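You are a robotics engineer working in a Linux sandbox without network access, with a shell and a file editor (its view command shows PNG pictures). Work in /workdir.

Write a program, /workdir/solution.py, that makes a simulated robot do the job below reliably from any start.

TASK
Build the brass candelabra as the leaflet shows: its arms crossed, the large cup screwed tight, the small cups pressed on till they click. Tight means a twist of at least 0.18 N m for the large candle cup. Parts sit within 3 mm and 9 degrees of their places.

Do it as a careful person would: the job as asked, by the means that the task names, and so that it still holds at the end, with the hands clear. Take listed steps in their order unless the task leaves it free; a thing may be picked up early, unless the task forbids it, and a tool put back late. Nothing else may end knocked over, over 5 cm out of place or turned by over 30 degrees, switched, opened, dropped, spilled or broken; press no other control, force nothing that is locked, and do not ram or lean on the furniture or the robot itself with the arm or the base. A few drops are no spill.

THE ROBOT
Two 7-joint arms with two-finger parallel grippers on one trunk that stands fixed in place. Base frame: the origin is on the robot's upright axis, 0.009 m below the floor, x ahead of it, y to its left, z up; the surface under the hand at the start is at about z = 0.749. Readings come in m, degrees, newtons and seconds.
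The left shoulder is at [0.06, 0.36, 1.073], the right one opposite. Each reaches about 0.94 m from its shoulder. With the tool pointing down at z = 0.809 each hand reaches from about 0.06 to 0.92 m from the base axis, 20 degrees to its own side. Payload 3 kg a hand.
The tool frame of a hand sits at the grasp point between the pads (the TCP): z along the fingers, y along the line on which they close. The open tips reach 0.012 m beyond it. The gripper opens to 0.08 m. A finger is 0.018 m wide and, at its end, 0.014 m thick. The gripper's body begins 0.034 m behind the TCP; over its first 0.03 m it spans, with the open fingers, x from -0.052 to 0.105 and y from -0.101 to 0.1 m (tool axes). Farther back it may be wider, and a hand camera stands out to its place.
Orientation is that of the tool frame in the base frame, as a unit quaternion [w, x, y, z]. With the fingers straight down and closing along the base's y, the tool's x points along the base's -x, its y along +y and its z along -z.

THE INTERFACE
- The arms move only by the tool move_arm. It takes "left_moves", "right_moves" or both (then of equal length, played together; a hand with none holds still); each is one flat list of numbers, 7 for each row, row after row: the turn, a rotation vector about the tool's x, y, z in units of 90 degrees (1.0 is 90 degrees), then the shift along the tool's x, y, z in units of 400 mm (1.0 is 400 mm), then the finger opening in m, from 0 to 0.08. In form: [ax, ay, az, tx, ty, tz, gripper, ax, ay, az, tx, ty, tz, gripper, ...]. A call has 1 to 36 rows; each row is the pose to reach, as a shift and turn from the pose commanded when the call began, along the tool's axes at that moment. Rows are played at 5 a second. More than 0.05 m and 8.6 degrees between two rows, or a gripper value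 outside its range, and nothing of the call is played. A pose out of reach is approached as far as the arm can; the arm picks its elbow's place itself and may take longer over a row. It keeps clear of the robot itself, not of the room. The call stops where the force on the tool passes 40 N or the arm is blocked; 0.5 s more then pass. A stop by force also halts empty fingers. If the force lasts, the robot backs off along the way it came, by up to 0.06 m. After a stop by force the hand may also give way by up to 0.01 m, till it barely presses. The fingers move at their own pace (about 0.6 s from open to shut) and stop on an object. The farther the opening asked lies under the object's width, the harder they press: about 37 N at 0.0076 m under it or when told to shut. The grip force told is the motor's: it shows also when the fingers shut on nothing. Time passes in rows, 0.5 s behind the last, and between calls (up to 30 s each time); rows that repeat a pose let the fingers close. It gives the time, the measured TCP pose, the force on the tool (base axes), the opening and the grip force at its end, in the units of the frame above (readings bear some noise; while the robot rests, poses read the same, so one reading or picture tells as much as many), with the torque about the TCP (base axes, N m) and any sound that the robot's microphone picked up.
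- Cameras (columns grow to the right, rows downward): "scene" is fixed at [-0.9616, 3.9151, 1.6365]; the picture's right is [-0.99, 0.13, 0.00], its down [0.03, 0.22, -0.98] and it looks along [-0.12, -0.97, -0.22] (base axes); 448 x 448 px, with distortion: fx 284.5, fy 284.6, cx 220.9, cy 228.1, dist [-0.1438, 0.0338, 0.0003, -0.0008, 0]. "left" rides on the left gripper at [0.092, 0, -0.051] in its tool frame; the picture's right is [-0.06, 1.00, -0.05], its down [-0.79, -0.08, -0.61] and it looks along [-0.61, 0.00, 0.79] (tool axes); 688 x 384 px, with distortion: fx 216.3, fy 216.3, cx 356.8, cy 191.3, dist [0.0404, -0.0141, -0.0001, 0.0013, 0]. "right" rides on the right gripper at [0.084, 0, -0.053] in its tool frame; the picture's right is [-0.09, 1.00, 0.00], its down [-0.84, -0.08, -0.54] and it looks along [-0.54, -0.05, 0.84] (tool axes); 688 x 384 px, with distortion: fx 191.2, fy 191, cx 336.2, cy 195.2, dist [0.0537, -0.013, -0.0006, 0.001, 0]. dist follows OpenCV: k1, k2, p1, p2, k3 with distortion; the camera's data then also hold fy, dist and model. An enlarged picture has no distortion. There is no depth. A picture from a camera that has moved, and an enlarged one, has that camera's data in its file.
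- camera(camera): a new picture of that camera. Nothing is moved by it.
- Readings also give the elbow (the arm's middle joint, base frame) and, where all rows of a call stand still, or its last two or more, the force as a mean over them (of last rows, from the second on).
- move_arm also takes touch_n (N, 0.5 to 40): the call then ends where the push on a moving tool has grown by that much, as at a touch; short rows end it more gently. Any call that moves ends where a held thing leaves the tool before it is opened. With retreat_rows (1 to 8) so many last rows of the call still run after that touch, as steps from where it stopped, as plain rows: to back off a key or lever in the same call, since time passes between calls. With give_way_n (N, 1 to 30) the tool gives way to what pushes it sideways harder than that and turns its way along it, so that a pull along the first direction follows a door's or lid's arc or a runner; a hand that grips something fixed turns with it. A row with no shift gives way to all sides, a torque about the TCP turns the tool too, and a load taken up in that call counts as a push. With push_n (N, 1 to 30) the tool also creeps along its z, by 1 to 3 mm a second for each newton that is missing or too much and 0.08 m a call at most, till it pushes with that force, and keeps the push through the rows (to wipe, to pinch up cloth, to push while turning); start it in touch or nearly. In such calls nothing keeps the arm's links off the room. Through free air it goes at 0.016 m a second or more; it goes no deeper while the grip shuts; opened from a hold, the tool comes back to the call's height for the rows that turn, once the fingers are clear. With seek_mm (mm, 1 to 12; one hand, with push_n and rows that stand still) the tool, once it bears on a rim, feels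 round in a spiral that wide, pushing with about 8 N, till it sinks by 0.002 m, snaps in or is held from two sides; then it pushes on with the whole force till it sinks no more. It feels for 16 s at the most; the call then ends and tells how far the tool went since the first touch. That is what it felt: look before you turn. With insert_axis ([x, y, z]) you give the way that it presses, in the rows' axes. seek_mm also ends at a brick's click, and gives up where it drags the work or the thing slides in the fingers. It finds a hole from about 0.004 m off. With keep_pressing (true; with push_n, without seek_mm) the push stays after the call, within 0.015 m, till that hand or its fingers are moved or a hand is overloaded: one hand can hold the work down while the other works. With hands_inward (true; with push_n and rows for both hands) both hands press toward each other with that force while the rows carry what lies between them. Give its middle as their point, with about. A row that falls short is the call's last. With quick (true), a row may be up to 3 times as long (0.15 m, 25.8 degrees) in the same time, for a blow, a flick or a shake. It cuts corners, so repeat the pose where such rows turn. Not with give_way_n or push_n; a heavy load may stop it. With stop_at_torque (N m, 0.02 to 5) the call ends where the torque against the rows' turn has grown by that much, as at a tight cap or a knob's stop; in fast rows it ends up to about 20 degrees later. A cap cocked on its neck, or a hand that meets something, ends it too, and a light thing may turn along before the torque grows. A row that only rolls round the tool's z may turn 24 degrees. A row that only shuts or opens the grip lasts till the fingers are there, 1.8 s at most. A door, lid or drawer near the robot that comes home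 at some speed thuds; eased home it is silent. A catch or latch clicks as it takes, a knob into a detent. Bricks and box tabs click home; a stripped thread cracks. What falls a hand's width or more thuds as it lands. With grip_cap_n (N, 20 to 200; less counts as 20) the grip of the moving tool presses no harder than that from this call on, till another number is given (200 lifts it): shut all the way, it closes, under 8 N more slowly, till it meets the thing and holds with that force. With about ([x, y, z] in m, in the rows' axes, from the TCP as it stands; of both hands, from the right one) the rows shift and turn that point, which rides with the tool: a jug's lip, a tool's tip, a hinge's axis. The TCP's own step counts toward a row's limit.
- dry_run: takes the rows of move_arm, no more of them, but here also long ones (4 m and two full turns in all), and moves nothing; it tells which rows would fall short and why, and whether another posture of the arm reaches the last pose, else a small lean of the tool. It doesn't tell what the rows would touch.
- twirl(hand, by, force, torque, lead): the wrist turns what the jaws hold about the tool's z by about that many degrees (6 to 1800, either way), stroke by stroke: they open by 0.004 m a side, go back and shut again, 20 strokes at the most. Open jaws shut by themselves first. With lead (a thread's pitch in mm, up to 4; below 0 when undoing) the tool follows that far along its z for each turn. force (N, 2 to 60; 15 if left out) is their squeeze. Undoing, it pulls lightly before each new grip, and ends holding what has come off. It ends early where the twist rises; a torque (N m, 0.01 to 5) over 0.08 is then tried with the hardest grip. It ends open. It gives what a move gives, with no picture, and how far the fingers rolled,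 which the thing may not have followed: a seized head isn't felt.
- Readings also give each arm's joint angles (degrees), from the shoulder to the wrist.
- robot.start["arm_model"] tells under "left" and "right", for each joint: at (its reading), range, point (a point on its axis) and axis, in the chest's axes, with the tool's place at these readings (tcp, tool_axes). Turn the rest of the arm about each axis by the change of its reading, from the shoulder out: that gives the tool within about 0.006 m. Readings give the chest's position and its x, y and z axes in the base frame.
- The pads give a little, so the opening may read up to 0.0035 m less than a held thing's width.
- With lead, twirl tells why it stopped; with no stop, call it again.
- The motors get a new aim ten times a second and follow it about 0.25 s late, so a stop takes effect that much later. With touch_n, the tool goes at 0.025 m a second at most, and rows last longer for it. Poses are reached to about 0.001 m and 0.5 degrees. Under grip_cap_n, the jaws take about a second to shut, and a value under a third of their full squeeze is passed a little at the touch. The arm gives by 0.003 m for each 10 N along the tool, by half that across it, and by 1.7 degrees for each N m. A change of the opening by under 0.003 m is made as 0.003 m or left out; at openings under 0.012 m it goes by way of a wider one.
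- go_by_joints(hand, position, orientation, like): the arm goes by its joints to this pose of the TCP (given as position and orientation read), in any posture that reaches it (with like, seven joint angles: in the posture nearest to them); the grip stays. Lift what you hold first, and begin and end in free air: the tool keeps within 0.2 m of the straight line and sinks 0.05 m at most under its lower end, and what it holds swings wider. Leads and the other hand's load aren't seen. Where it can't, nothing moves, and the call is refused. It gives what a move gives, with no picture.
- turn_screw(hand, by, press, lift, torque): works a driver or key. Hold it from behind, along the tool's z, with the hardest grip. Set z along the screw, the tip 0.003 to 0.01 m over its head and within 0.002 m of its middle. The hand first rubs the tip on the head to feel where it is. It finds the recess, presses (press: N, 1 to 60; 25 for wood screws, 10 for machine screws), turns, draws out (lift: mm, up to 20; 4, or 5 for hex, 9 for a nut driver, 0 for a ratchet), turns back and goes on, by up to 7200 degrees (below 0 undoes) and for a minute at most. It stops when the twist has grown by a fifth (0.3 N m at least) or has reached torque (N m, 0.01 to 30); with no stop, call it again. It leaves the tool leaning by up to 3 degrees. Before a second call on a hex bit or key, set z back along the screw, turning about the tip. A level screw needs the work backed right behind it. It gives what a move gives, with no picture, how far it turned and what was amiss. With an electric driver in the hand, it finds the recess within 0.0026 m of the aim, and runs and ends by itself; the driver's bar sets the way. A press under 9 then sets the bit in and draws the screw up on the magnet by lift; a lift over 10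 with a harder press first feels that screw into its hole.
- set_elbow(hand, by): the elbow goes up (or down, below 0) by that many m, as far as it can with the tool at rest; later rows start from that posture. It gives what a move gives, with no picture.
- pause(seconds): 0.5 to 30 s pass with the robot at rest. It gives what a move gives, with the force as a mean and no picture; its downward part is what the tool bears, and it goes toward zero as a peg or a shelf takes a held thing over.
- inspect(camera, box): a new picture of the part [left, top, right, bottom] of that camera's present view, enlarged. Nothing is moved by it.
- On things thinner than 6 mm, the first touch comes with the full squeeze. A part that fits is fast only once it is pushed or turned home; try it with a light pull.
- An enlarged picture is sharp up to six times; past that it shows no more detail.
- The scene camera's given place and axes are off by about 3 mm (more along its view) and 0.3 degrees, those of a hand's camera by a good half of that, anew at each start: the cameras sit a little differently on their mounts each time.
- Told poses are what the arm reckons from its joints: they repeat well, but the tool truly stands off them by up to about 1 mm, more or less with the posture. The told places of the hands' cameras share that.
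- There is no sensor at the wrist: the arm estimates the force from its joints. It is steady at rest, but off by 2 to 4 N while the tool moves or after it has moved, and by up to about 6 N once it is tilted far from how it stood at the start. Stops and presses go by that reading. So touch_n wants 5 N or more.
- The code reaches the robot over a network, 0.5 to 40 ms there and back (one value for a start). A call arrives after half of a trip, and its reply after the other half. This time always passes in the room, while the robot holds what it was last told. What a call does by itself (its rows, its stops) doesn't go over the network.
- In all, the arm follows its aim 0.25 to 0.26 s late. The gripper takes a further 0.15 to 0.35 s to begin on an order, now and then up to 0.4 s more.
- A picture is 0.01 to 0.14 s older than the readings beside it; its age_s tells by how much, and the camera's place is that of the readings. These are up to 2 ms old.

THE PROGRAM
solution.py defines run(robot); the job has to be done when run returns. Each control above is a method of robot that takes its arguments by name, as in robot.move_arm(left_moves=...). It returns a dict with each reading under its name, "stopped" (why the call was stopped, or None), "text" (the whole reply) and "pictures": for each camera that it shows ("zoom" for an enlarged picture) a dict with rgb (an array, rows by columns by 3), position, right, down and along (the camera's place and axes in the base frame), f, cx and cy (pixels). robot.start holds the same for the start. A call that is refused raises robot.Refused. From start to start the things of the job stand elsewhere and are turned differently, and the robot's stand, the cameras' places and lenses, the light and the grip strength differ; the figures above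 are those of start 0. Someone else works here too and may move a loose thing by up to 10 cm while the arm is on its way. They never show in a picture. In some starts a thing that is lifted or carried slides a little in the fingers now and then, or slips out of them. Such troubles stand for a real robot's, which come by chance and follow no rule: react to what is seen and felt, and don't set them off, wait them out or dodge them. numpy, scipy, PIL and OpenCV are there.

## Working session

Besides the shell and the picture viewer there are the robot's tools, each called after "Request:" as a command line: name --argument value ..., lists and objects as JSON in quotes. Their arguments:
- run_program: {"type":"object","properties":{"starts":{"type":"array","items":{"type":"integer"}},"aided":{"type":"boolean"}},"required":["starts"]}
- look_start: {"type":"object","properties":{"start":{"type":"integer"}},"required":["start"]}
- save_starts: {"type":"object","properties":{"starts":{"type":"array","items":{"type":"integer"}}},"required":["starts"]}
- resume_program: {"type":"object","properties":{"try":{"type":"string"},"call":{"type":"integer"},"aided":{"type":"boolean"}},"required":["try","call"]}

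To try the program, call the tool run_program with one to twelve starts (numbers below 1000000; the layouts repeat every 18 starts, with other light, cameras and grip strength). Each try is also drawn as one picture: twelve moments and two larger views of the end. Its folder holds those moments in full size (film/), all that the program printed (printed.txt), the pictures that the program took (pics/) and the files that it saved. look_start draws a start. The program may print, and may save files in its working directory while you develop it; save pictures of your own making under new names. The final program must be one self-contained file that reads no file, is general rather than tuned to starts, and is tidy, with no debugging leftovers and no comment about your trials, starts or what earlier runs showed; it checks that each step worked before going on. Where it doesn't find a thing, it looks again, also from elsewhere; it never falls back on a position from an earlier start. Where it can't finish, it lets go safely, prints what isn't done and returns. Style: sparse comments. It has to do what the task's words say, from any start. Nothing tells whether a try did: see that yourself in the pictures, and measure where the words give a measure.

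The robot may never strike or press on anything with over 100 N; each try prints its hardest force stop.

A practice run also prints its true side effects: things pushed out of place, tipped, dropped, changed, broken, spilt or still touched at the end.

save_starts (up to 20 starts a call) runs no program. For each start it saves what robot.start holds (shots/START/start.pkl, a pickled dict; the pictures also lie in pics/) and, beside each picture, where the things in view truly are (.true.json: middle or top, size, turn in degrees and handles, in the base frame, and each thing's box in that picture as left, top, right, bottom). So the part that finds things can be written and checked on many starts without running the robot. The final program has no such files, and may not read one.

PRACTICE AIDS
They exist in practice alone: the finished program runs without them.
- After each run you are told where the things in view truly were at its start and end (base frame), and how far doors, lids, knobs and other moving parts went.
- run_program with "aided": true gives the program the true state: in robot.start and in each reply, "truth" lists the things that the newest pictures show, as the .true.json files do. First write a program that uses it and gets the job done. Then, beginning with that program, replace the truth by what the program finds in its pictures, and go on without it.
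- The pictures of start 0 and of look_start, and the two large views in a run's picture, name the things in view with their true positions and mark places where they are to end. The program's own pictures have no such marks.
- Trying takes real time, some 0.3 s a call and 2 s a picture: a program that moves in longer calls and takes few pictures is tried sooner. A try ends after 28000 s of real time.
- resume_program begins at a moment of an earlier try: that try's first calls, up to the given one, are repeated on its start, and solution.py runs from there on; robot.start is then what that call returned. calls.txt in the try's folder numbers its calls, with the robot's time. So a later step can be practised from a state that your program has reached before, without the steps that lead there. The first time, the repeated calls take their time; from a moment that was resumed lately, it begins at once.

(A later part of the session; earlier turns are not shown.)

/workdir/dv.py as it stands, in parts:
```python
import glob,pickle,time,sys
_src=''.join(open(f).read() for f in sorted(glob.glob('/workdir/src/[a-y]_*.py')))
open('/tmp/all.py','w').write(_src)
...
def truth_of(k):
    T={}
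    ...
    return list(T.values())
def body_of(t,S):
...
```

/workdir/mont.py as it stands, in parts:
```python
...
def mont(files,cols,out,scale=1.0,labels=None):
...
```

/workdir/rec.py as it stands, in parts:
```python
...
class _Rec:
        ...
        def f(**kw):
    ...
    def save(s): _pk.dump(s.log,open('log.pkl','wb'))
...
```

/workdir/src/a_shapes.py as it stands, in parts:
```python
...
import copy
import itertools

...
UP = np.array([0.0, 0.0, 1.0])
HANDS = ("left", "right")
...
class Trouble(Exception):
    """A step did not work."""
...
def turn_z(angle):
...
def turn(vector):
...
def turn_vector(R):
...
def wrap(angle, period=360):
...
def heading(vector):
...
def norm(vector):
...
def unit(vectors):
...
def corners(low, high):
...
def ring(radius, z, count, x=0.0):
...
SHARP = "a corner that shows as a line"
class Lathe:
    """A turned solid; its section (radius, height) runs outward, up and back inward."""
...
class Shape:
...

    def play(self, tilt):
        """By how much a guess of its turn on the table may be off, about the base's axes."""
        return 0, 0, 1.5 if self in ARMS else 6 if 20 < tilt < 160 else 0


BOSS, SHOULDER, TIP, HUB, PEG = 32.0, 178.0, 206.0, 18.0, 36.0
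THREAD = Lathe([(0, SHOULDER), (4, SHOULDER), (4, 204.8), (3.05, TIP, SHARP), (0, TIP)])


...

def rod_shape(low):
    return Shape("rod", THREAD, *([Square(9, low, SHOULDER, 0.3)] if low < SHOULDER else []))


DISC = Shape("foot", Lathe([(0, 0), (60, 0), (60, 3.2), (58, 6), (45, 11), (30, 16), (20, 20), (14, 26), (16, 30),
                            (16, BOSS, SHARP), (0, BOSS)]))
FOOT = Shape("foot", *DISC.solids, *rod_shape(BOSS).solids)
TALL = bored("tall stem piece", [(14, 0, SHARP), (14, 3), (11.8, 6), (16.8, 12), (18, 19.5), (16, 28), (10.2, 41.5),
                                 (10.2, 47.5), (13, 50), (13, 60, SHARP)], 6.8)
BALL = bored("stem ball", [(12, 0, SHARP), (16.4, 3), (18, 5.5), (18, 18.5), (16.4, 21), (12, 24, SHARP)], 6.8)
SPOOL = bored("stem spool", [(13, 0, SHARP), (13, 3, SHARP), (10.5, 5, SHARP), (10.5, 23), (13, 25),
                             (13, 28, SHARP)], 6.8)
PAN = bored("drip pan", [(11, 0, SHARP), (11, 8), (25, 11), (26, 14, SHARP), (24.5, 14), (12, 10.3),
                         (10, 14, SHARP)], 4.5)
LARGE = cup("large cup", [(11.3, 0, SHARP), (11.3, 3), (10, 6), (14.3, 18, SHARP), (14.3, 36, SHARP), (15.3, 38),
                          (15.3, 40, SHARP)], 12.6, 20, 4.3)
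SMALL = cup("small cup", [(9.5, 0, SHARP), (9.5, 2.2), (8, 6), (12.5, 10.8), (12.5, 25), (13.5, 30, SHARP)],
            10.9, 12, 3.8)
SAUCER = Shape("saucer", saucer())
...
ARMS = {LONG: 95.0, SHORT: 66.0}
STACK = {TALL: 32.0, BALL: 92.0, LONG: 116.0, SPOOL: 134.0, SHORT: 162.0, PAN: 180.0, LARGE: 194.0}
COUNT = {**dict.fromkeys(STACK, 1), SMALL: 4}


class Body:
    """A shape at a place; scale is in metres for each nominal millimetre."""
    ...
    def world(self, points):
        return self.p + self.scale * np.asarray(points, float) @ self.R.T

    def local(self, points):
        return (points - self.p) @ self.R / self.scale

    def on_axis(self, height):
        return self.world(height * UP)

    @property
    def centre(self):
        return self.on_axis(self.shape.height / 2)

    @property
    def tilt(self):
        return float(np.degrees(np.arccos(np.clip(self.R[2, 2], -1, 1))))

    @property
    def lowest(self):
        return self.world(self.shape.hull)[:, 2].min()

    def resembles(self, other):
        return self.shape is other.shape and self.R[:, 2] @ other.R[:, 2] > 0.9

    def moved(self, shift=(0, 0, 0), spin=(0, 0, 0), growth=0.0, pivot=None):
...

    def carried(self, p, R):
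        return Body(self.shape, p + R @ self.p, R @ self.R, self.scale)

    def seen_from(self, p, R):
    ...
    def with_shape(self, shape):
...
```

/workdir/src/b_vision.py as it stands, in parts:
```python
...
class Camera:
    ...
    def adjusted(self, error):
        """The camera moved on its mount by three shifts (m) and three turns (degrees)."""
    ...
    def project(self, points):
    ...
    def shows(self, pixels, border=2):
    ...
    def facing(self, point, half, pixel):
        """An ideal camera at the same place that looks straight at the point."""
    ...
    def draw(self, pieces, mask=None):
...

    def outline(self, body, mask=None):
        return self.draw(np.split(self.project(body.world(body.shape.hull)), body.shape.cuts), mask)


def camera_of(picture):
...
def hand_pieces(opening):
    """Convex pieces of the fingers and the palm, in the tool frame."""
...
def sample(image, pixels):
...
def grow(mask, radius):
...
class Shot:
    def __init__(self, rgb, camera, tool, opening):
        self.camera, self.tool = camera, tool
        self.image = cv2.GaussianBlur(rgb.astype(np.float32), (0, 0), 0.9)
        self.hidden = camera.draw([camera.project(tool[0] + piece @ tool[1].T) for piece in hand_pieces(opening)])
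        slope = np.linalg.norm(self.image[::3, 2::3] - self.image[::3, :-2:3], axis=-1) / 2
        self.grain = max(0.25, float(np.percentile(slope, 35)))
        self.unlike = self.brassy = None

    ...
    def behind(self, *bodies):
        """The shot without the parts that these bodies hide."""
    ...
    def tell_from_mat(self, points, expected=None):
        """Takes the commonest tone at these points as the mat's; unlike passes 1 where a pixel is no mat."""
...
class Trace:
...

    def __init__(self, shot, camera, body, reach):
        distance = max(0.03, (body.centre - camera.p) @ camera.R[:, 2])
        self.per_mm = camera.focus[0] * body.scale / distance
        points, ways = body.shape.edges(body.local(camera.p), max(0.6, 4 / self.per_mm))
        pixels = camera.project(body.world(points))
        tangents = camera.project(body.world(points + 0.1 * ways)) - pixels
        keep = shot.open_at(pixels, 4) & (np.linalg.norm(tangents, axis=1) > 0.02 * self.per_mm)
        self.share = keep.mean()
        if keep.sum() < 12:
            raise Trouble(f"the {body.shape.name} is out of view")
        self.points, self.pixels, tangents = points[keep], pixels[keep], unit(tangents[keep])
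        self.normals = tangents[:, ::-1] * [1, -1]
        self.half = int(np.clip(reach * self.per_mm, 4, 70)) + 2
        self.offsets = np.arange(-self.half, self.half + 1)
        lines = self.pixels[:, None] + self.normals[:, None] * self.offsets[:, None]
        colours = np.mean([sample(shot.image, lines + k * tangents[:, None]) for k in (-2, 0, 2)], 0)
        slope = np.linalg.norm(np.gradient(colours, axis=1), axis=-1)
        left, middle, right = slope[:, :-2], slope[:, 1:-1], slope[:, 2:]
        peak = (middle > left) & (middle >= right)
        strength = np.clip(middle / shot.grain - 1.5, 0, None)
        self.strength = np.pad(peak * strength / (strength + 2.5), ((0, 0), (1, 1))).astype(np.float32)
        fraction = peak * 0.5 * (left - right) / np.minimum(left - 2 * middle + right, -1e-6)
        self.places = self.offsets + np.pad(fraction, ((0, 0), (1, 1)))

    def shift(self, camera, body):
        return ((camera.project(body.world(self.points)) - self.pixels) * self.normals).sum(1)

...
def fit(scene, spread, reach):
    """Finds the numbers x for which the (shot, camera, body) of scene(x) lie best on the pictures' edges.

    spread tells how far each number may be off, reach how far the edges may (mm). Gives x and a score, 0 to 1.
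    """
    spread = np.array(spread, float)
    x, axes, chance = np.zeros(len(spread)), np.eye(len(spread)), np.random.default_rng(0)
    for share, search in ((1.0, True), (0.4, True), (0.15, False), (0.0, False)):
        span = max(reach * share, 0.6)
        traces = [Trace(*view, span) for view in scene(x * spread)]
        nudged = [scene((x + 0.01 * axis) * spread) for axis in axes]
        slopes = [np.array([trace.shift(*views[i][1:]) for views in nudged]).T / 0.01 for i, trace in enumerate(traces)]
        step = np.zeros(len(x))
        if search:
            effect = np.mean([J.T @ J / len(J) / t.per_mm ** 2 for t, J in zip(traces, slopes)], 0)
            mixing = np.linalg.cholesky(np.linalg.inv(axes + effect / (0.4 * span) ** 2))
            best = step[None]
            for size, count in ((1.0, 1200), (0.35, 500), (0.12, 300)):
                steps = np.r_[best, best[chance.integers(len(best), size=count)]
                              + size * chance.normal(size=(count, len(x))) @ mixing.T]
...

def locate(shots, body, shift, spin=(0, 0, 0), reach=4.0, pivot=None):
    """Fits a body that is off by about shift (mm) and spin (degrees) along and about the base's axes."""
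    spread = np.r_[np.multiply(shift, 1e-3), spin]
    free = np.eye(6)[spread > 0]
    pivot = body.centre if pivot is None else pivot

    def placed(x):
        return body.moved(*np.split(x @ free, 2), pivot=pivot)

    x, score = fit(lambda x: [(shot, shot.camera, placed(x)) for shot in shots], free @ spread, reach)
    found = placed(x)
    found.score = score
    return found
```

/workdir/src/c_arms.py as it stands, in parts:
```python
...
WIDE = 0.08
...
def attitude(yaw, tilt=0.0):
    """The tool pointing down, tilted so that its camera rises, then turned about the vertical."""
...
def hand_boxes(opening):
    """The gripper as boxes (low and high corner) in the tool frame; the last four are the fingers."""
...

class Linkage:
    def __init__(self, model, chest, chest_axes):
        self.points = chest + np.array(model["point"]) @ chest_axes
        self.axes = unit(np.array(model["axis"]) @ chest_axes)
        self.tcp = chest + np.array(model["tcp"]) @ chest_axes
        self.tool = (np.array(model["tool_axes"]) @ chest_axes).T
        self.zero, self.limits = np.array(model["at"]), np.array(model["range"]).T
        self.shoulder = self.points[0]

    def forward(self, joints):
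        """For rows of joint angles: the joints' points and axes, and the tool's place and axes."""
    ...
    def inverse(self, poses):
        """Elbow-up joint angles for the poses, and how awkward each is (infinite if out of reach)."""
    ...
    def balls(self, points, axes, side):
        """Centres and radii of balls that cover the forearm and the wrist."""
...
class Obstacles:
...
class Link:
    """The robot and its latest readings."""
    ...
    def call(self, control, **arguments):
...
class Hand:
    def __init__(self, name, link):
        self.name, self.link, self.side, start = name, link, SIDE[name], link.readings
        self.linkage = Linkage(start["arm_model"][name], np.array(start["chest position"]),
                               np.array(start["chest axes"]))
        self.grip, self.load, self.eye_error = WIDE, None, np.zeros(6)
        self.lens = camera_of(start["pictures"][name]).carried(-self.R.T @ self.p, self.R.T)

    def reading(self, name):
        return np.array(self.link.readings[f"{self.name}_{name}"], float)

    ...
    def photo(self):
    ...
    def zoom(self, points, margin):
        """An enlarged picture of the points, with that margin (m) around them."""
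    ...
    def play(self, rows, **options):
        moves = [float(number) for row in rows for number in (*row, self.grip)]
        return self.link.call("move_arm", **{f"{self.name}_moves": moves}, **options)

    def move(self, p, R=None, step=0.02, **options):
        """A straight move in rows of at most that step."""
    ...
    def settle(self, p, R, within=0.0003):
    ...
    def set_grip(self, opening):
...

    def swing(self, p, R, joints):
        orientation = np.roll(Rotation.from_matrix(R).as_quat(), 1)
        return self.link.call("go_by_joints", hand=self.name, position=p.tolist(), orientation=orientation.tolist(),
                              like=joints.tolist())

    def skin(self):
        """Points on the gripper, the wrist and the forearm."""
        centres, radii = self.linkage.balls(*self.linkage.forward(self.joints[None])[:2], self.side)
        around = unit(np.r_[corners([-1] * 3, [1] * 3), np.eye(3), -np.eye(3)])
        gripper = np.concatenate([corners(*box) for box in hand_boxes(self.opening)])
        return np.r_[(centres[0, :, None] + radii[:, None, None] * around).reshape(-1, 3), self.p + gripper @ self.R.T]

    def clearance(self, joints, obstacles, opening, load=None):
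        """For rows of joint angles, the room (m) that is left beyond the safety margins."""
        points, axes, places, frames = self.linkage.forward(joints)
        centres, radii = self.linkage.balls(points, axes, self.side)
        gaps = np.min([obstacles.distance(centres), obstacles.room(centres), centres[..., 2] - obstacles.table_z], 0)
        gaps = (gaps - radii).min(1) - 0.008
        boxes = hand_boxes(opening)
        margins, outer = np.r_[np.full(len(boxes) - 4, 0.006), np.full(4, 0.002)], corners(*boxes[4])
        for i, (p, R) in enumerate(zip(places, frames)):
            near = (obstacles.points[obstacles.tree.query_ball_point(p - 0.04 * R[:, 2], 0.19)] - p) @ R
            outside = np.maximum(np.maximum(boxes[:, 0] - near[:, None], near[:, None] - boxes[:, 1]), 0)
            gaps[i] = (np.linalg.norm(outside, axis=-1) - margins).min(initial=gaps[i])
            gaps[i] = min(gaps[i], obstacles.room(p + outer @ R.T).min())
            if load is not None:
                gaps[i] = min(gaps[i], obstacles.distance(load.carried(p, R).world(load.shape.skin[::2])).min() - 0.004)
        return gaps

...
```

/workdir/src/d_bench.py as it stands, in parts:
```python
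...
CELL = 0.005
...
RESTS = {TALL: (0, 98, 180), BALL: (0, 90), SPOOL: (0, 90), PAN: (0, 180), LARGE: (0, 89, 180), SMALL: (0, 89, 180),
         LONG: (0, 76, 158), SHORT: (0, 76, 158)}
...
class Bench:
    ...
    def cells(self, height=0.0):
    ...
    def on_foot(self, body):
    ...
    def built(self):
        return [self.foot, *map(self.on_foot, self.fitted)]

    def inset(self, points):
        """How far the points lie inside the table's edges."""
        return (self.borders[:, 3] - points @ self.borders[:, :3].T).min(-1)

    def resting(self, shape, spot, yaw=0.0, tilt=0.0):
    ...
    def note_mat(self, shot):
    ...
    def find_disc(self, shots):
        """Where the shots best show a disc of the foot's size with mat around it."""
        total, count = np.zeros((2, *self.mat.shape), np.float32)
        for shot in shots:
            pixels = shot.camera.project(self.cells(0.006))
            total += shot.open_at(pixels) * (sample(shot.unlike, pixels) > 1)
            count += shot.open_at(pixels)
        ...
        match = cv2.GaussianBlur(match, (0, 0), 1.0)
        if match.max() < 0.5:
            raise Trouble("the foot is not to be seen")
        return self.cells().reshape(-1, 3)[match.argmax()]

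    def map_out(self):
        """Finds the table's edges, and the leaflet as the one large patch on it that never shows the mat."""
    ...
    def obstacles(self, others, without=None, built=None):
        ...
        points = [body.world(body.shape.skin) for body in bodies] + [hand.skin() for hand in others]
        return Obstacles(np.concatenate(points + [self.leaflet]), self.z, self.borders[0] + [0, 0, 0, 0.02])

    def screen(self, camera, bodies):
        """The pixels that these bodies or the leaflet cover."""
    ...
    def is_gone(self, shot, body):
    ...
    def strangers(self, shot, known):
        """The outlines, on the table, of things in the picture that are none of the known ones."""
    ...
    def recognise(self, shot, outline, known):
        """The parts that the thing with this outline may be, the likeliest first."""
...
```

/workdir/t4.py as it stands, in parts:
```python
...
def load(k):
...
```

Request:
run_program --starts '[2,6,9,15]' --aided true

```text
start 2: the program ran to its end; ended at 30 s after 38 calls; force stops 0; side effects: none; picture: runs/011_start2/film.png
truly, at the start (base frame, m): tall stem piece middle [0.597, 0.115, 0.769], turned -110.0 degrees; copper-banded stem ball middle [0.498, 0.038, 0.751], turned 111.0 degrees; long candelabra arm middle [0.577, 0.322, 0.757], turned -81.0 degrees; short stem spool middle [0.73, 0.273, 0.753], turned -110.0 degrees; short candelabra arm middle [0.662, -0.099, 0.756], turned -89.0 degrees; drip pan middle [0.819, 0.178, 0.746], turned -90.0 degrees; large candle cup middle [0.553, -0.239, 0.753], turned 121.0 degrees; small candle cup middle [0.643, -0.225, 0.751], turned -117.0 degrees; small candle cup middle [0.466, 0.145, 0.751], turned 40.0 degrees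; small candle cup middle [0.719, 0.17, 0.751], turned -49.0 degrees; small candle cup middle [0.466, -0.075, 0.751], turned 26.0 degrees; candelabra foot middle [0.694, 0.068, 0.84], turned -106.0 degrees; candelabra leaflet middle [0.871, -0.235, 0.863], turned -108.0 degrees
truly, at the end (base frame, m): tall stem piece middle [0.597, 0.115, 0.769], turned -110.0 degrees; copper-banded stem ball middle [0.498, 0.038, 0.751], turned 111.0 degrees; long candelabra arm middle [0.577, 0.322, 0.757], turned -81.0 degrees; short stem spool middle [0.73, 0.273, 0.753], turned -110.0 degrees; short candelabra arm middle [0.662, -0.099, 0.756], turned -89.0 degrees; drip pan middle [0.819, 0.178, 0.746], turned -90.0 degrees; large candle cup middle [0.553, -0.239, 0.753], turned 121.0 degrees; small candle cup middle [0.643, -0.225, 0.751], turned -117.0 degrees; small candle cup middle [0.466, 0.145, 0.751], turned 40.0 degrees; small candle cup middle [0.719, 0.17, 0.751], turned -49.0 degrees; small candle cup middle [0.466, -0.075, 0.751], turned 26.0 degrees; candelabra foot middle [0.694, 0.068, 0.84], turned -106.0 degrees
Trouble('the place to look at is out of view')

start 6: the program ran to its end; ended at 30 s after 38 calls; force stops 0; side effects: none; picture: runs/011_start6/film.png
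truly, at the start (base frame, m): tall stem piece middle [0.878, 0.005, 0.76], turned 42.0 degrees; copper-banded stem ball middle [0.659, -0.165, 0.742], turned 45.0 degrees; long candelabra arm middle [0.678, -0.28, 0.748], turned -113.0 degrees; short stem spool middle [0.478, -0.273, 0.744], turned 128.0 degrees; short candelabra arm middle [0.774, 0.367, 0.748], turned 27.0 degrees; drip pan middle [0.852, 0.14, 0.738], turned 173.0 degrees; large candle cup middle [0.718, 0.209, 0.745], turned -84.0 degrees; small candle cup middle [0.556, 0.168, 0.745], turned 105.0 degrees; small candle cup middle [0.592, 0.216, 0.745], turned -84.0 degrees; small candle cup middle [0.489, -0.119, 0.745], turned -95.0 degrees; small candle cup middle [0.536, -0.135, 0.745], turned -147.0 degrees; candelabra leaflet middle [0.866, -0.267, 0.86], turned -83.0 degrees; candelabra foot middle [0.635, 0.067, 0.83], turned -99.0 degrees
truly, at the end (base frame, m): tall stem piece middle [0.878, 0.005, 0.76], turned 42.0 degrees; copper-banded stem ball middle [0.659, -0.165, 0.742], turned 45.0 degrees; long candelabra arm middle [0.678, -0.28, 0.748], turned -113.0 degrees; short stem spool middle [0.478, -0.273, 0.744], turned 128.0 degrees; short candelabra arm middle [0.774, 0.367, 0.748], turned 27.0 degrees; drip pan middle [0.852, 0.14, 0.738], turned 173.0 degrees; large candle cup middle [0.718, 0.209, 0.745], turned -84.0 degrees; small candle cup middle [0.556, 0.168, 0.745], turned 105.0 degrees; small candle cup middle [0.592, 0.216, 0.745], turned -84.0 degrees; small candle cup middle [0.489, -0.119, 0.745], turned -95.0 degrees; small candle cup middle [0.536, -0.135, 0.745], turned -147.0 degrees; candelabra foot middle [0.635, 0.067, 0.83], turned -99.0 degrees
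Trouble('the place to look at is out of view')

start 9: the program ran to its end; ended at 31 s after 38 calls; force stops 0; side effects: none; picture: runs/011_start9/film.png
truly, at the start (base frame, m): tall stem piece middle [0.48, 0.023, 0.771], turned 114.0 degrees; copper-banded stem ball middle [0.432, -0.093, 0.753], turned -176.0 degrees; long candelabra arm middle [0.552, -0.069, 0.758], turned 93.0 degrees; short stem spool middle [0.633, -0.244, 0.755], turned 13.0 degrees; short candelabra arm middle [0.666, 0.435, 0.758], turned -159.0 degrees; drip pan middle [0.629, 0.296, 0.747], turned -100.0 degrees; large candle cup middle [0.525, 0.235, 0.755], turned 78.0 degrees; small candle cup middle [0.888, 0.15, 0.756], turned 175.0 degrees; small candle cup middle [0.654, 0.231, 0.756], turned -153.0 degrees; small candle cup middle [0.672, -0.184, 0.756], turned 119.0 degrees; candelabra leaflet middle [0.852, -0.141, 0.877], turned -95.0 degrees; candelabra foot middle [0.656, 0.087, 0.846], turned -92.0 degrees
truly, at the end (base frame, m): tall stem piece middle [0.48, 0.023, 0.771], turned 114.0 degrees; copper-banded stem ball middle [0.432, -0.093, 0.753], turned -176.0 degrees; long candelabra arm middle [0.552, -0.069, 0.758], turned 93.0 degrees; short stem spool middle [0.633, -0.244, 0.755], turned 13.0 degrees; short candelabra arm middle [0.666, 0.435, 0.758], turned -159.0 degrees; drip pan middle [0.629, 0.296, 0.747], turned -100.0 degrees; large candle cup middle [0.525, 0.235, 0.755], turned 78.0 degrees; small candle cup middle [0.888, 0.15, 0.756], turned 175.0 degrees; small candle cup middle [0.654, 0.231, 0.756], turned -153.0 degrees; small candle cup middle [0.672, -0.184, 0.756], turned 119.0 degrees; small candle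 cup middle [0.43, -0.176, 0.756], turned 100.0 degrees; candelabra foot middle [0.656, 0.087, 0.846], turned -92.0 degrees
Trouble('the place to look at is out of view')

start 15: the program ran to its end; ended at 28 s after 38 calls; force stops 0; side effects: none; picture: runs/011_start15/film.png
truly, at the start (base frame, m): tall stem piece middle [0.755, 0.198, 0.762], turned 79.0 degrees; copper-banded stem ball middle [0.623, 0.23, 0.745], turned -23.0 degrees; long candelabra arm middle [0.451, -0.122, 0.75], turned -7.0 degrees; short stem spool middle [0.568, -0.067, 0.747], turned -9.0 degrees; short candelabra arm middle [0.361, 0.082, 0.75], turned -87.0 degrees; drip pan middle [0.738, 0.273, 0.74], turned 116.0 degrees; large candle cup middle [0.56, 0.187, 0.747], turned 162.0 degrees; small candle cup middle [0.603, -0.272, 0.748], turned 137.0 degrees; small candle cup middle [0.385, -0.235, 0.748], turned 59.0 degrees; small candle cup middle [0.517, -0.011, 0.748], turned -21.0 degrees; small candle cup middle [0.44, 0.288, 0.748], turned -42.0 degrees; candelabra foot middle [0.604, 0.086, 0.833], turned -58.0 degrees; candelabra leaflet middle [0.779, -0.157, 0.856], turned -95.0 degrees
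truly, at the end (base frame, m): tall stem piece middle [0.755, 0.198, 0.762], turned 79.0 degrees; copper-banded stem ball middle [0.623, 0.23, 0.745], turned -23.0 degrees; long candelabra arm middle [0.451, -0.122, 0.75], turned -7.0 degrees; short stem spool middle [0.568, -0.067, 0.747], turned -9.0 degrees; short candelabra arm middle [0.361, 0.082, 0.75], turned -87.0 degrees; drip pan middle [0.738, 0.273, 0.74], turned 116.0 degrees; large candle cup middle [0.56, 0.187, 0.747], turned 162.0 degrees; small candle cup middle [0.603, -0.272, 0.748], turned 137.0 degrees; small candle cup middle [0.385, -0.235, 0.748], turned 59.0 degrees; small candle cup middle [0.517, -0.011, 0.748], turned -21.0 degrees; small candle cup middle [0.44, 0.288, 0.748], turned -42.0 degrees; candelabra foot middle [0.604, 0.086, 0.833], turned -58.0 degrees
Trouble('the place to look at is out of view')
```

```bash
cd /workdir && cat >> dv.py <<'E'
def read_log(d):
    log=pickle.load(open(d+'/log.pkl','rb')); files=[f for f in sorted(glob.glob(d+'/pics/*.png'),key=lambda f:int(f.split('/')[-1].split('_')[0])) if '/000_' not in f]; i=0
    for n,kw,r in log:
        for c,p in r.get('pictures',{}).items():
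            if n=='start': p['file']=f'{d}/pics/000_{c}.png'
            else: p['file']=files[i] if i<len(files) else None; i+=1
    return log
def shots_of(d):
    st={}
    for n,kw,r in read_log(d):
        st.update(r)
        if n in('camera','inspect') and 'pictures' in r:
            p=list(r['pictures'].values())[0]; p['rgb']=cv2.imread(p['file'])[...,::-1]; h=kw['camera']
            yield h,r,Shot(p['rgb'],camera_of(p),(np.array(st[h+'_position']),Rotation.from_quat(np.roll(st[h+'_orientation'],-1)).as_matrix()),st[h+'_opening'])
E
cat > t10.py <<'E'
from dv import *
ims=[]
for k in (2,6,9,15):
    S=list(shots_of(f'runs/011_start{k}')); B=Bench(); T=truth_of(k); ft=[t for t in T if 'foot' in t['name']][0]
    mid=B.cells()[50:140:3,110:280:3].reshape(-1,3); over=[s for h,r,s in S if r['tag']=='over']; M={}
    for h,r,s in S: M[h]=s.tell_from_mat(mid if r['tag']=='over' else B.cells()[::2,::2].reshape(-1,3),M.get(h))
    P=B.find_disc(over); disc=Body(DISC,P,np.eye(3),0.001)
    pl=lambda x:disc.moved(x[:3],growth=x[3])
    x,sc=fit(lambda x:[(s,s.camera,pl(x)) for s in over],[.005,.005,.01,.05],20); B.foot=pl(x).with_shape(FOOT)
    print(k,P,B.foot.p,B.foot.scale,sc,ft['centre'],ft['foot_top_z'][0],ft['size'][2]/206)
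    B.z=ft['foot_top_z'][0]; B.scale=ft['size'][2]/206
    for s in over: B.note_mat(s)
    B.map_out(); print(B.borders[:,[0,1,3]].round(3).tolist(),len(B.leaflet))
    im=np.dstack([B.mat*90]*3).astype(np.uint8); im[np.abs(B.inset(B.cells()))<0.003]=(0,255,255)
    for p in B.leaflet[np.argsort(B.leaflet[:,2])]: cv2.circle(im,(int((p[1]+.95)/CELL),int((p[0]-.1)/CELL)),1,(255,int((p[2]-B.z)*800),0),-1)
    ims.append(cv2.resize(im[:200],None,fx=1.8,fy=1.8))
    s=over[2]; im=s.image[...,::-1].astype(np.uint8).copy(); cv2.drawContours(im,cv2.findContours(B.screen(s.camera,[B.foot]),0,1)[0],-1,(255,0,255),1); ims.append(im)
    print([len(B.strangers(s,[B.foot])) for s in over])
    TB=[b for b in (body_of(t,B.scale) for t in T) if b]
    for h,r,s in S:
        if r['tag']=='over': t=time.time(); O=B.strangers(s,[B.foot]); continue
        o=min(O,key=lambda o:norm(s.camera.project(o.mean(0))-[344,191]))
        if norm(s.camera.project(o.mean(0))-[344,191])>40: continue
        t=time.time(); F=B.recognise(s,o,[B.foot]); tb=min(TB,key=lambda b:norm(b.centre-o.mean(0)))
        ok=F and F[0].resembles(tb)
        if not ok or len(F)>1 and F[0].score-F[1].score<0.15 or F[0].score<0.5: print('  ','ok ' if ok else 'BAD',tb.shape.name,round(tb.tilt),[(f.shape.name[:9],round(f.tilt),round(f.score,2)) for f in F[:3]],round(time.time()-t,1))
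        else: print('  %s %.2f %.1f'%(tb.shape.name[:7],F[0].score,1e3*norm(F[0].centre-tb.centre)),end='')
    print()
mont(ims,2,'v/a.png',0.8)
E
python t10.py
```

```text
2 [0.69  0.065 0.745] [0.6935 0.067  0.7402] 0.0009599633082191421 0.7511252565212707 [0.694, 0.068, 0.84] 0.739 0.0009805825242718447
[[1.0, -0.004, 1.104], [0.004, 1.0, 0.679], [-1.0, 0.004, -0.431], [-0.004, -1.0, 0.555]] 3963
[9, 11, 10, 10]
  tall st 0.71 1.1  stem ba 0.68 2.3  long ar 0.72 0.9  stem sp 0.72 0.5   ok  large cup 90 [('large cup', 89, 0.5), ('stem ball', 90, 0.2), ('stem ball', 90, 0.19)] 0.2
  small c 0.54 1.4  small c 0.64 1.3   BAD small cup 90 [('small cup', 89, 0.3), ('stem spoo', 90, 0.29), ('stem spoo', 90, 0.29)] 0.2
  tall st 0.67 2.2  stem ba 0.58 0.7  long ar 0.60 2.5  stem sp 0.77 3.2  short a 0.69 1.9  large c 0.64 1.8  small c 0.56 2.0  small c 0.55 1.5   ok  small cup 90 [('small cup', 89, 0.51), ('stem spoo', 90, 0.38), ('stem ball', 90, 0.38)] 0.2
   ok  small cup 90 [('small cup', 89, 0.53), ('stem spoo', 90, 0.44), ('stem spoo', 90, 0.36)] 0.2

6 [0.63  0.065 0.745] [0.6343 0.0676 0.7357] 0.0009300211163518262 0.6853332002697339 [0.635, 0.067, 0.83] 0.731 0.0009611650485436894
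[[1.0, -0.018, 1.109], [0.018, 1.0, 0.635], [-1.0, 0.018, -0.415], [-0.018, -1.0, 0.599]] 3774
[10, 12, 9, 10]
  stem ba 0.59 1.7  long ar 0.63 1.9  stem sp 0.69 1.5  short a 0.74 1.3  large c 0.51 1.0  small c 0.68 1.1  small c 0.68 0.7  small c 0.70 1.3  small c 0.64 1.1  tall st 0.66 3.8  stem ba 0.57 3.3  long ar 0.71 2.7  stem sp 0.77 2.4  short a 0.77 3.9  large c 0.56 2.6  small c 0.75 3.2  small c 0.80 3.4  small c 0.87 2.5  small c 0.82 2.7
9 [0.655 0.085 0.745] [0.6579 0.088  0.7388] 0.001003074186090555 0.7909480922502856 [0.656, 0.087, 0.846] 0.74 0.0010242718446601942
[[0.999, -0.039, 1.084], [0.039, 0.999, 0.752], [-0.999, 0.039, -0.401], [-0.039, -0.999, 0.484]] 3924
[10, 11, 8, 9]
  tall st 0.72 3.1  stem ba 0.67 3.9  long ar 0.57 2.8  short a 0.72 2.2  drip pa 0.70 2.0  large c 0.69 2.8  small c 0.71 2.7  small c 0.72 4.7  tall st 0.63 2.0  stem ba 0.57 2.3  long ar 0.73 1.8  stem sp 0.74 1.8  short a 0.71 1.6  large c 0.61 1.7  small c 0.80 1.6   BAD stem ball 0 [('small cup', 0, 0.8), ('small cup', 180, 0.29), ('stem spoo', 0, 0.26)] 0.2

15 [0.6   0.085 0.745] [0.6043 0.0859 0.7327] 0.0009488033271992284 0.7072038183616208 [0.604, 0.086, 0.833] 0.733 0.0009757281553398058
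[[0.996, -0.09, 0.996], [0.09, 0.996, 0.743], [-0.996, 0.09, -0.299], [-0.09, -0.996, 0.495]] 3287
[12, 13, 11, 10]
  tall st 0.64 3.5  stem ba 0.55 2.2  long ar 0.58 5.3  stem sp 0.75 4.4  short a 0.61 4.1  drip pa 0.67 2.3  large c 0.59 2.3  small c 0.70 7.0  small c 0.74 7.1  small c 0.77 4.9  small c 0.81 1.6  stem ba 0.74 1.7  long ar 0.66 5.1  stem sp 0.70 3.9  short a 0.74 3.4  large c 0.66 3.2  small c 0.82 5.4  small c 0.80 5.1  small c 0.82 2.6  small c 0.84 3.2
```

View /workdir/v/a.png

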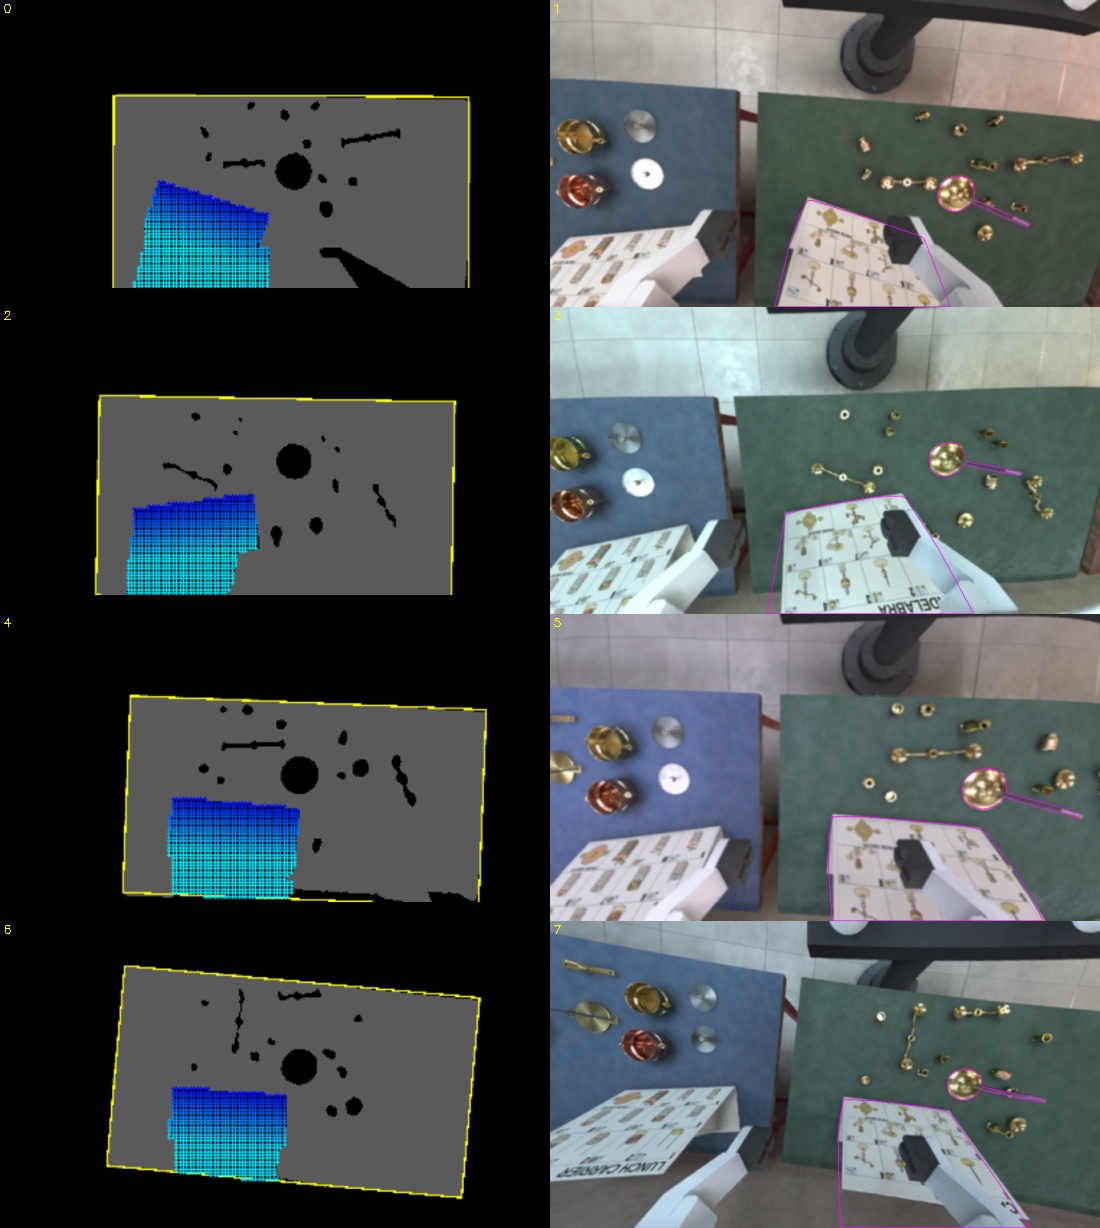

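```bash
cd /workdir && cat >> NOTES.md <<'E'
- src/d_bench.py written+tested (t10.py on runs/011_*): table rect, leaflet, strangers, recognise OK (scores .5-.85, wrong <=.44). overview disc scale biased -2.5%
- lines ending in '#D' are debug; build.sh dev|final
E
cat > src/e_plans.py <<'E'
# ---------------------------------------------------------------- choosing grasps and places

PAD = 0.003
FINGER_ROOM = 0.014
HOVER = 0.09
YAWS = range(0, 360, 15)
TILTS = (-35, -30, -20, -10, 0, 10, 20, 30, 45, 52, 60)
# Where the pads hold a part, and its width there.
HOLDS = {TALL: (55, 26), BALL: (14, 36), SPOOL: (21, 26), LONG: (11.5, 24), SHORT: (11.5, 24), PAN: (12, 52),
         LARGE: (29, 30), SMALL: (22, 26)}
FALLEN_HOLDS = {**HOLDS, TALL: (24, 36), PAN: (-6, 22), LONG: (28, 40), SHORT: (28, 40)}
RIGHTS_ITSELF = {TALL: 12, BALL: 25, SPOOL: 22, LONG: 20, SHORT: 20, PAN: 92, LARGE: 16, SMALL: 16}


def lowest_tcp(tilt):
    """The least height of the TCP over the table at this tilt."""
    points = np.concatenate([corners(*box) for box in hand_boxes(WIDE)])
    return 0.002 - (points @ attitude(0, tilt).T)[:, 2].min()


def tilt_costs(shape):
    """A slanted hold lets the rod pass the palm, so that the lowest parts need not fall far."""
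    if shape in (TALL, BALL):
        return {45: 0, 30: 0.6, 0: 1.8, 10: 2, -10: 2, 20: 2, -20: 2.1, -30: 2.3}
    if shape is SMALL:
        return {0: 0, 10: 1, -10: 1, 20: 2.5, -20: 2.5, 30: 4}
    return {0: 0, 10: 0.4, -10: 0.4, 20: 0.8, -20: 0.9, 30: 1.3, -30: 1.6, 45: 2}


def post_under(seat):
    """The rod or peg that a part at this seat is put on, and the height of its top over the seat."""
    if seat.shape is SMALL:
        return Body(SAUCER, seat.on_axis(-CUP_SEAT), seat.R, seat.scale), PEG - CUP_SEAT
    height = STACK[seat.shape]
    shape = rod_shape(max(height, 150)) if height < SHOULDER else Shape("rod", thread(height))
    return Body(shape, seat.on_axis(-height), seat.R, seat.scale), TIP - height


def release_height(seat, load):
    """How far over its seat (mm) the load has to be let go, before the post's top meets the gripper."""
    top = post_under(seat)[1]
    lengths = np.arange(0, top + 2, 2.0)
    gaps = box_distance(load.world(np.outer(lengths, UP)), hand_boxes(WIDE)[:-4]).min(1)
    return top - lengths[(gaps < 0.008).argmax() - 1] if (gaps < 0.008).any() else 0.0


class Grasp:
    def __init__(self, hand, part, yaw, tilt, end=0):
        self.hand, self.part, self.yaw, self.tilt = hand, part, yaw, tilt
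        height, width = (HOLDS if part.tilt < 10 else FALLEN_HOLDS)[part.shape]
        self.point, self.width = (end * ARMS.get(part.shape, 0), 0, height), width * part.scale
        self.opening = self.width + FINGER_ROOM

    def pose(self, back=0.0):
        R = attitude(heading(self.part.R[:, 0]) + self.yaw, self.tilt)
        p = self.part.world(self.point) - PAD * R[:, 2]
        return np.r_[p[:2], max(p[2], self.part.lowest + lowest_tcp(self.tilt))] - back * R[:, 2], R

    @property
    def load(self):
        return self.part.seen_from(*self.pose())

    def fits(self):
        return box_distance(self.load.world(self.part.shape.skin), hand_boxes(self.opening)).min() > 0.002


def grasp_families(hand, part, tilt):
    """Lists of grasps; those of one list hold the part alike."""
    if 10 < part.tilt < 170:
        families = [[Grasp(hand, part, yaw, tilt, end)] for yaw in (90, 270) for end in (1, -1)[:1 + (part.shape in ARMS)]]
    else:
        families = [[Grasp(hand, part, yaw, tilt) for yaw in ((0, 180) if part.shape in ARMS else YAWS)]]
    return [family for family in families if family[0].fits()]


def cheapest(options):
    return min(options, key=lambda option: option[0], default=(np.inf, None))


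class Planner:
    """Its choices are pairs of a cost and what was chosen; an infinite cost means that there is no way."""

    def __init__(self, bench, hands):
        self.bench, self.hands = bench, hands

    def obstacles(self, hand, without=None, built=None):
        return self.bench.obstacles([other for other in self.hands if other is not hand], without, built)

    @staticmethod
    def rate(hand, poses, obstacles, opening, ways_out=()):
        """The cost of each pose, together with those that lie (up, back) from it."""
        costs = np.zeros(len(poses))
        for up, back in ((0, 0), *ways_out):
            left = np.flatnonzero(np.isfinite(costs))
            if len(left):
                joints, strain = hand.linkage.inverse([(p + up * UP - back * R[:, 2], R)
                                                       for p, R in (poses[i] for i in left)])
                gaps = np.zeros(len(left))
                gaps[strain < np.inf] = hand.clearance(joints[strain < np.inf], obstacles, opening)
                tight = np.where(gaps > 0, 2 * np.clip(1 - gaps / 0.02, 0, 1) ** 2, np.inf)
                costs[left] = np.maximum(costs[left], strain + tight)
        return costs

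    def best_grasp(self, family, built=None):
        hand, part, opening = family[0].hand, family[0].part, family[0].opening
        costs = self.rate(hand, [grasp.pose() for grasp in family], self.obstacles(hand, part, built), opening,
                          ((0, HOVER), (0, HOVER / 2), (0.03, 0)))
        return cheapest(zip(costs, family))

    def best_mounting(self, hand, tilt, seat, built=None):
        """The tool's axes for putting a part, held at this tilt, on its seat."""
        grasp = Grasp(hand, self.bench.resting(seat.shape, seat.p), 0, tilt)
        load, (_, top) = grasp.load, post_under(seat)
        height = release_height(seat, load)
        frames = [attitude(heading(seat.R[:, 0]) + yaw, tilt) for yaw in ((0, 180) if seat.shape in ARMS else YAWS)]
        built = [body for body in built or self.bench.built() if body.shape is not FOOT]
        obstacles = self.obstacles(hand, built=built + [self.bench.foot.with_shape(DISC)])
        costs = self.rate(hand, [(seat.on_axis(height) - R @ load.p, R) for R in frames], obstacles, grasp.opening,
                          (((top - height + 15) * seat.scale, 0), (0, 0.06)))
        return cheapest(zip(costs, frames))

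    def direct(self, parts, seat):
        """A grasp on one of the parts and the tool's axes at the seat."""
        best = np.inf, None
        for tilt, extra in tilt_costs(seat.shape).items():
            for hand in self.hands if extra < best[0] else ():
                cost, R = self.best_mounting(hand, tilt, seat)
                for part in parts:
                    if part.tilt < 10 and extra + cost < best[0]:
                        more, grasp = cheapest(map(self.best_grasp, grasp_families(hand, part, tilt)))
                        best = cheapest([best, (extra + cost + more, (grasp, R))])
        return best

    def free_spots(self, hand, part, takers):
        """A few roomy places for the part that this hand and one of the takers reach well."""
        bench, spots = self.bench, self.bench.cells()[::4, ::4].reshape(-1, 3)
        size = part.shape.radius * part.scale

        def stretch(arm):
            distance = np.linalg.norm((spots - arm.linkage.shoulder)[:, :2], axis=1)
            return 30 * np.clip(np.abs(distance - 0.57) - 0.13, 0, None)

        room = self.obstacles(hand, part).tree.query(spots + 0.015 * UP)[0] - size
        costs = (stretch(hand) + np.min([stretch(taker) for taker in takers], 0) + 15 * np.clip(0.1 - room, 0, None)
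                 + 25 * np.clip(0.21 + size - np.linalg.norm(spots - bench.foot.p, axis=1), 0, None)
                 + 20 * np.clip(0.08 + size - bench.inset(spots), 0, None) + np.linalg.norm(spots - part.p, axis=1))
        costs[(room < 0.025) | (bench.inset(spots) < 0.04 + size)] = np.inf
        for _ in range(3):
            cost, spot = costs.min(), spots[costs.argmin()]
            costs[np.linalg.norm(spots - spot, axis=1) < 0.12] = np.inf
            yield cost, spot

    def best_setting(self, hand, load, spots, obstacles):
        """A pose that sets the load on one of the spots, as nearly upright as can be."""
        shape, best, choices = load.shape, (np.inf, None), []
        for tilt in TILTS:
            body = load.carried(np.zeros(3), attitude(0, tilt))
            rest = 0 if body.tilt < RIGHTS_ITSELF[shape] else min(RESTS[shape], key=lambda r: abs(r - body.tilt))
            fall, off = max(0, lowest_tcp(tilt) + body.lowest), abs(body.tilt - rest) / RIGHTS_ITSELF[shape]
            if fall < 0.009 and off < 1:
                choices.append((rest / 12 + 1.5 * off ** 2 + 200 * fall + abs(tilt) / 200, tilt, fall - body.lowest))
        for (extra, tilt, height), (more, spot) in itertools.product(sorted(choices), spots):
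            if extra + more < best[0]:
                frames = [attitude(yaw, tilt) for yaw in YAWS]
                poses = [(spot - R @ load.centre * [1, 1, 0] + height * UP, R) for R in frames]
                costs = self.rate(hand, poses, obstacles, 0.06, ((0.04, 0), (0, 0.06)))
                best = cheapest([best, *zip(costs + extra + more, poses)])
        return best

    def indirect(self, parts, takers):
        """A grasp on one of the parts and a pose that sets it down where one of the takers gets at it."""
        best = np.inf, None
        for part, hand in itertools.product(parts, self.hands):
            spots, obstacles = list(self.free_spots(hand, part, takers)), self.obstacles(hand, part)
            for tilt in sorted(TILTS, key=abs, reverse=part.tilt > 10):
                for family in grasp_families(hand, part, tilt) if spots[0][0] + 0.2 < best[0] else ():
                    cost, grasp = self.best_grasp(family)
                    if cost + spots[0][0] < best[0]:
                        more, pose = self.best_setting(hand, grasp.load, spots, obstacles)
                        best = cheapest([best, (cost + more, (grasp, pose))])
        return best

    def takers(self, seat):
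        costs = {hand: min(extra + self.best_mounting(hand, tilt, seat)[0]
                           for tilt, extra in tilt_costs(seat.shape).items()) for hand in self.hands}
        return [hand for hand in self.hands if costs[hand] <= min(costs.values()) + 1]

    def seats(self):
        """Where the parts belong, in the foot's frame and the leaflet's order; the long arm points the handier way."""
        bench, layouts = self.bench, []
        for yaw in (0, 90):
            stack = {shape: Body(shape, height * bench.scale * UP, turn_z(yaw + 90 * (shape is SHORT)), bench.scale)
                     for shape, height in STACK.items()}
            cups = [Body(SMALL, stack[arm].world((end * ARMS[arm], 0, CUP_SEAT)), stack[arm].R, bench.scale)
                    for arm in (SHORT, LONG) for end in (1, -1)]
            built, cost = [bench.on_foot(seat) for seat in stack.values()], 0
            for seat in map(bench.on_foot, cups):
                cost += min(8, *(extra + self.best_mounting(hand, tilt, seat, built)[0]
                                 for hand in self.hands for tilt, extra in tilt_costs(SMALL).items() if tilt >= 0))
            ends = np.array([bench.on_foot(seat).p[:2] for seat in cups[2:]])
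            cost += sum(np.clip(2 - np.linalg.norm(ends - part.p[:2], axis=1).min() / 0.06, 0, 1) for part in bench.loose)
            layouts.append((cost, [*stack.values(), *cups]))
        return cheapest(layouts)[1]

    def viewpoint(self, hand, point, distance, yaw=None, tilt=0):
        """A pose from which the hand sees the point, near the yaw and tilt that are wished."""
        angles = list(itertools.product(YAWS, (-25, -12, 0, 15, 30)))
        poses = [(point - distance * R[:, 2], R) for R in itertools.starmap(attitude, angles)]
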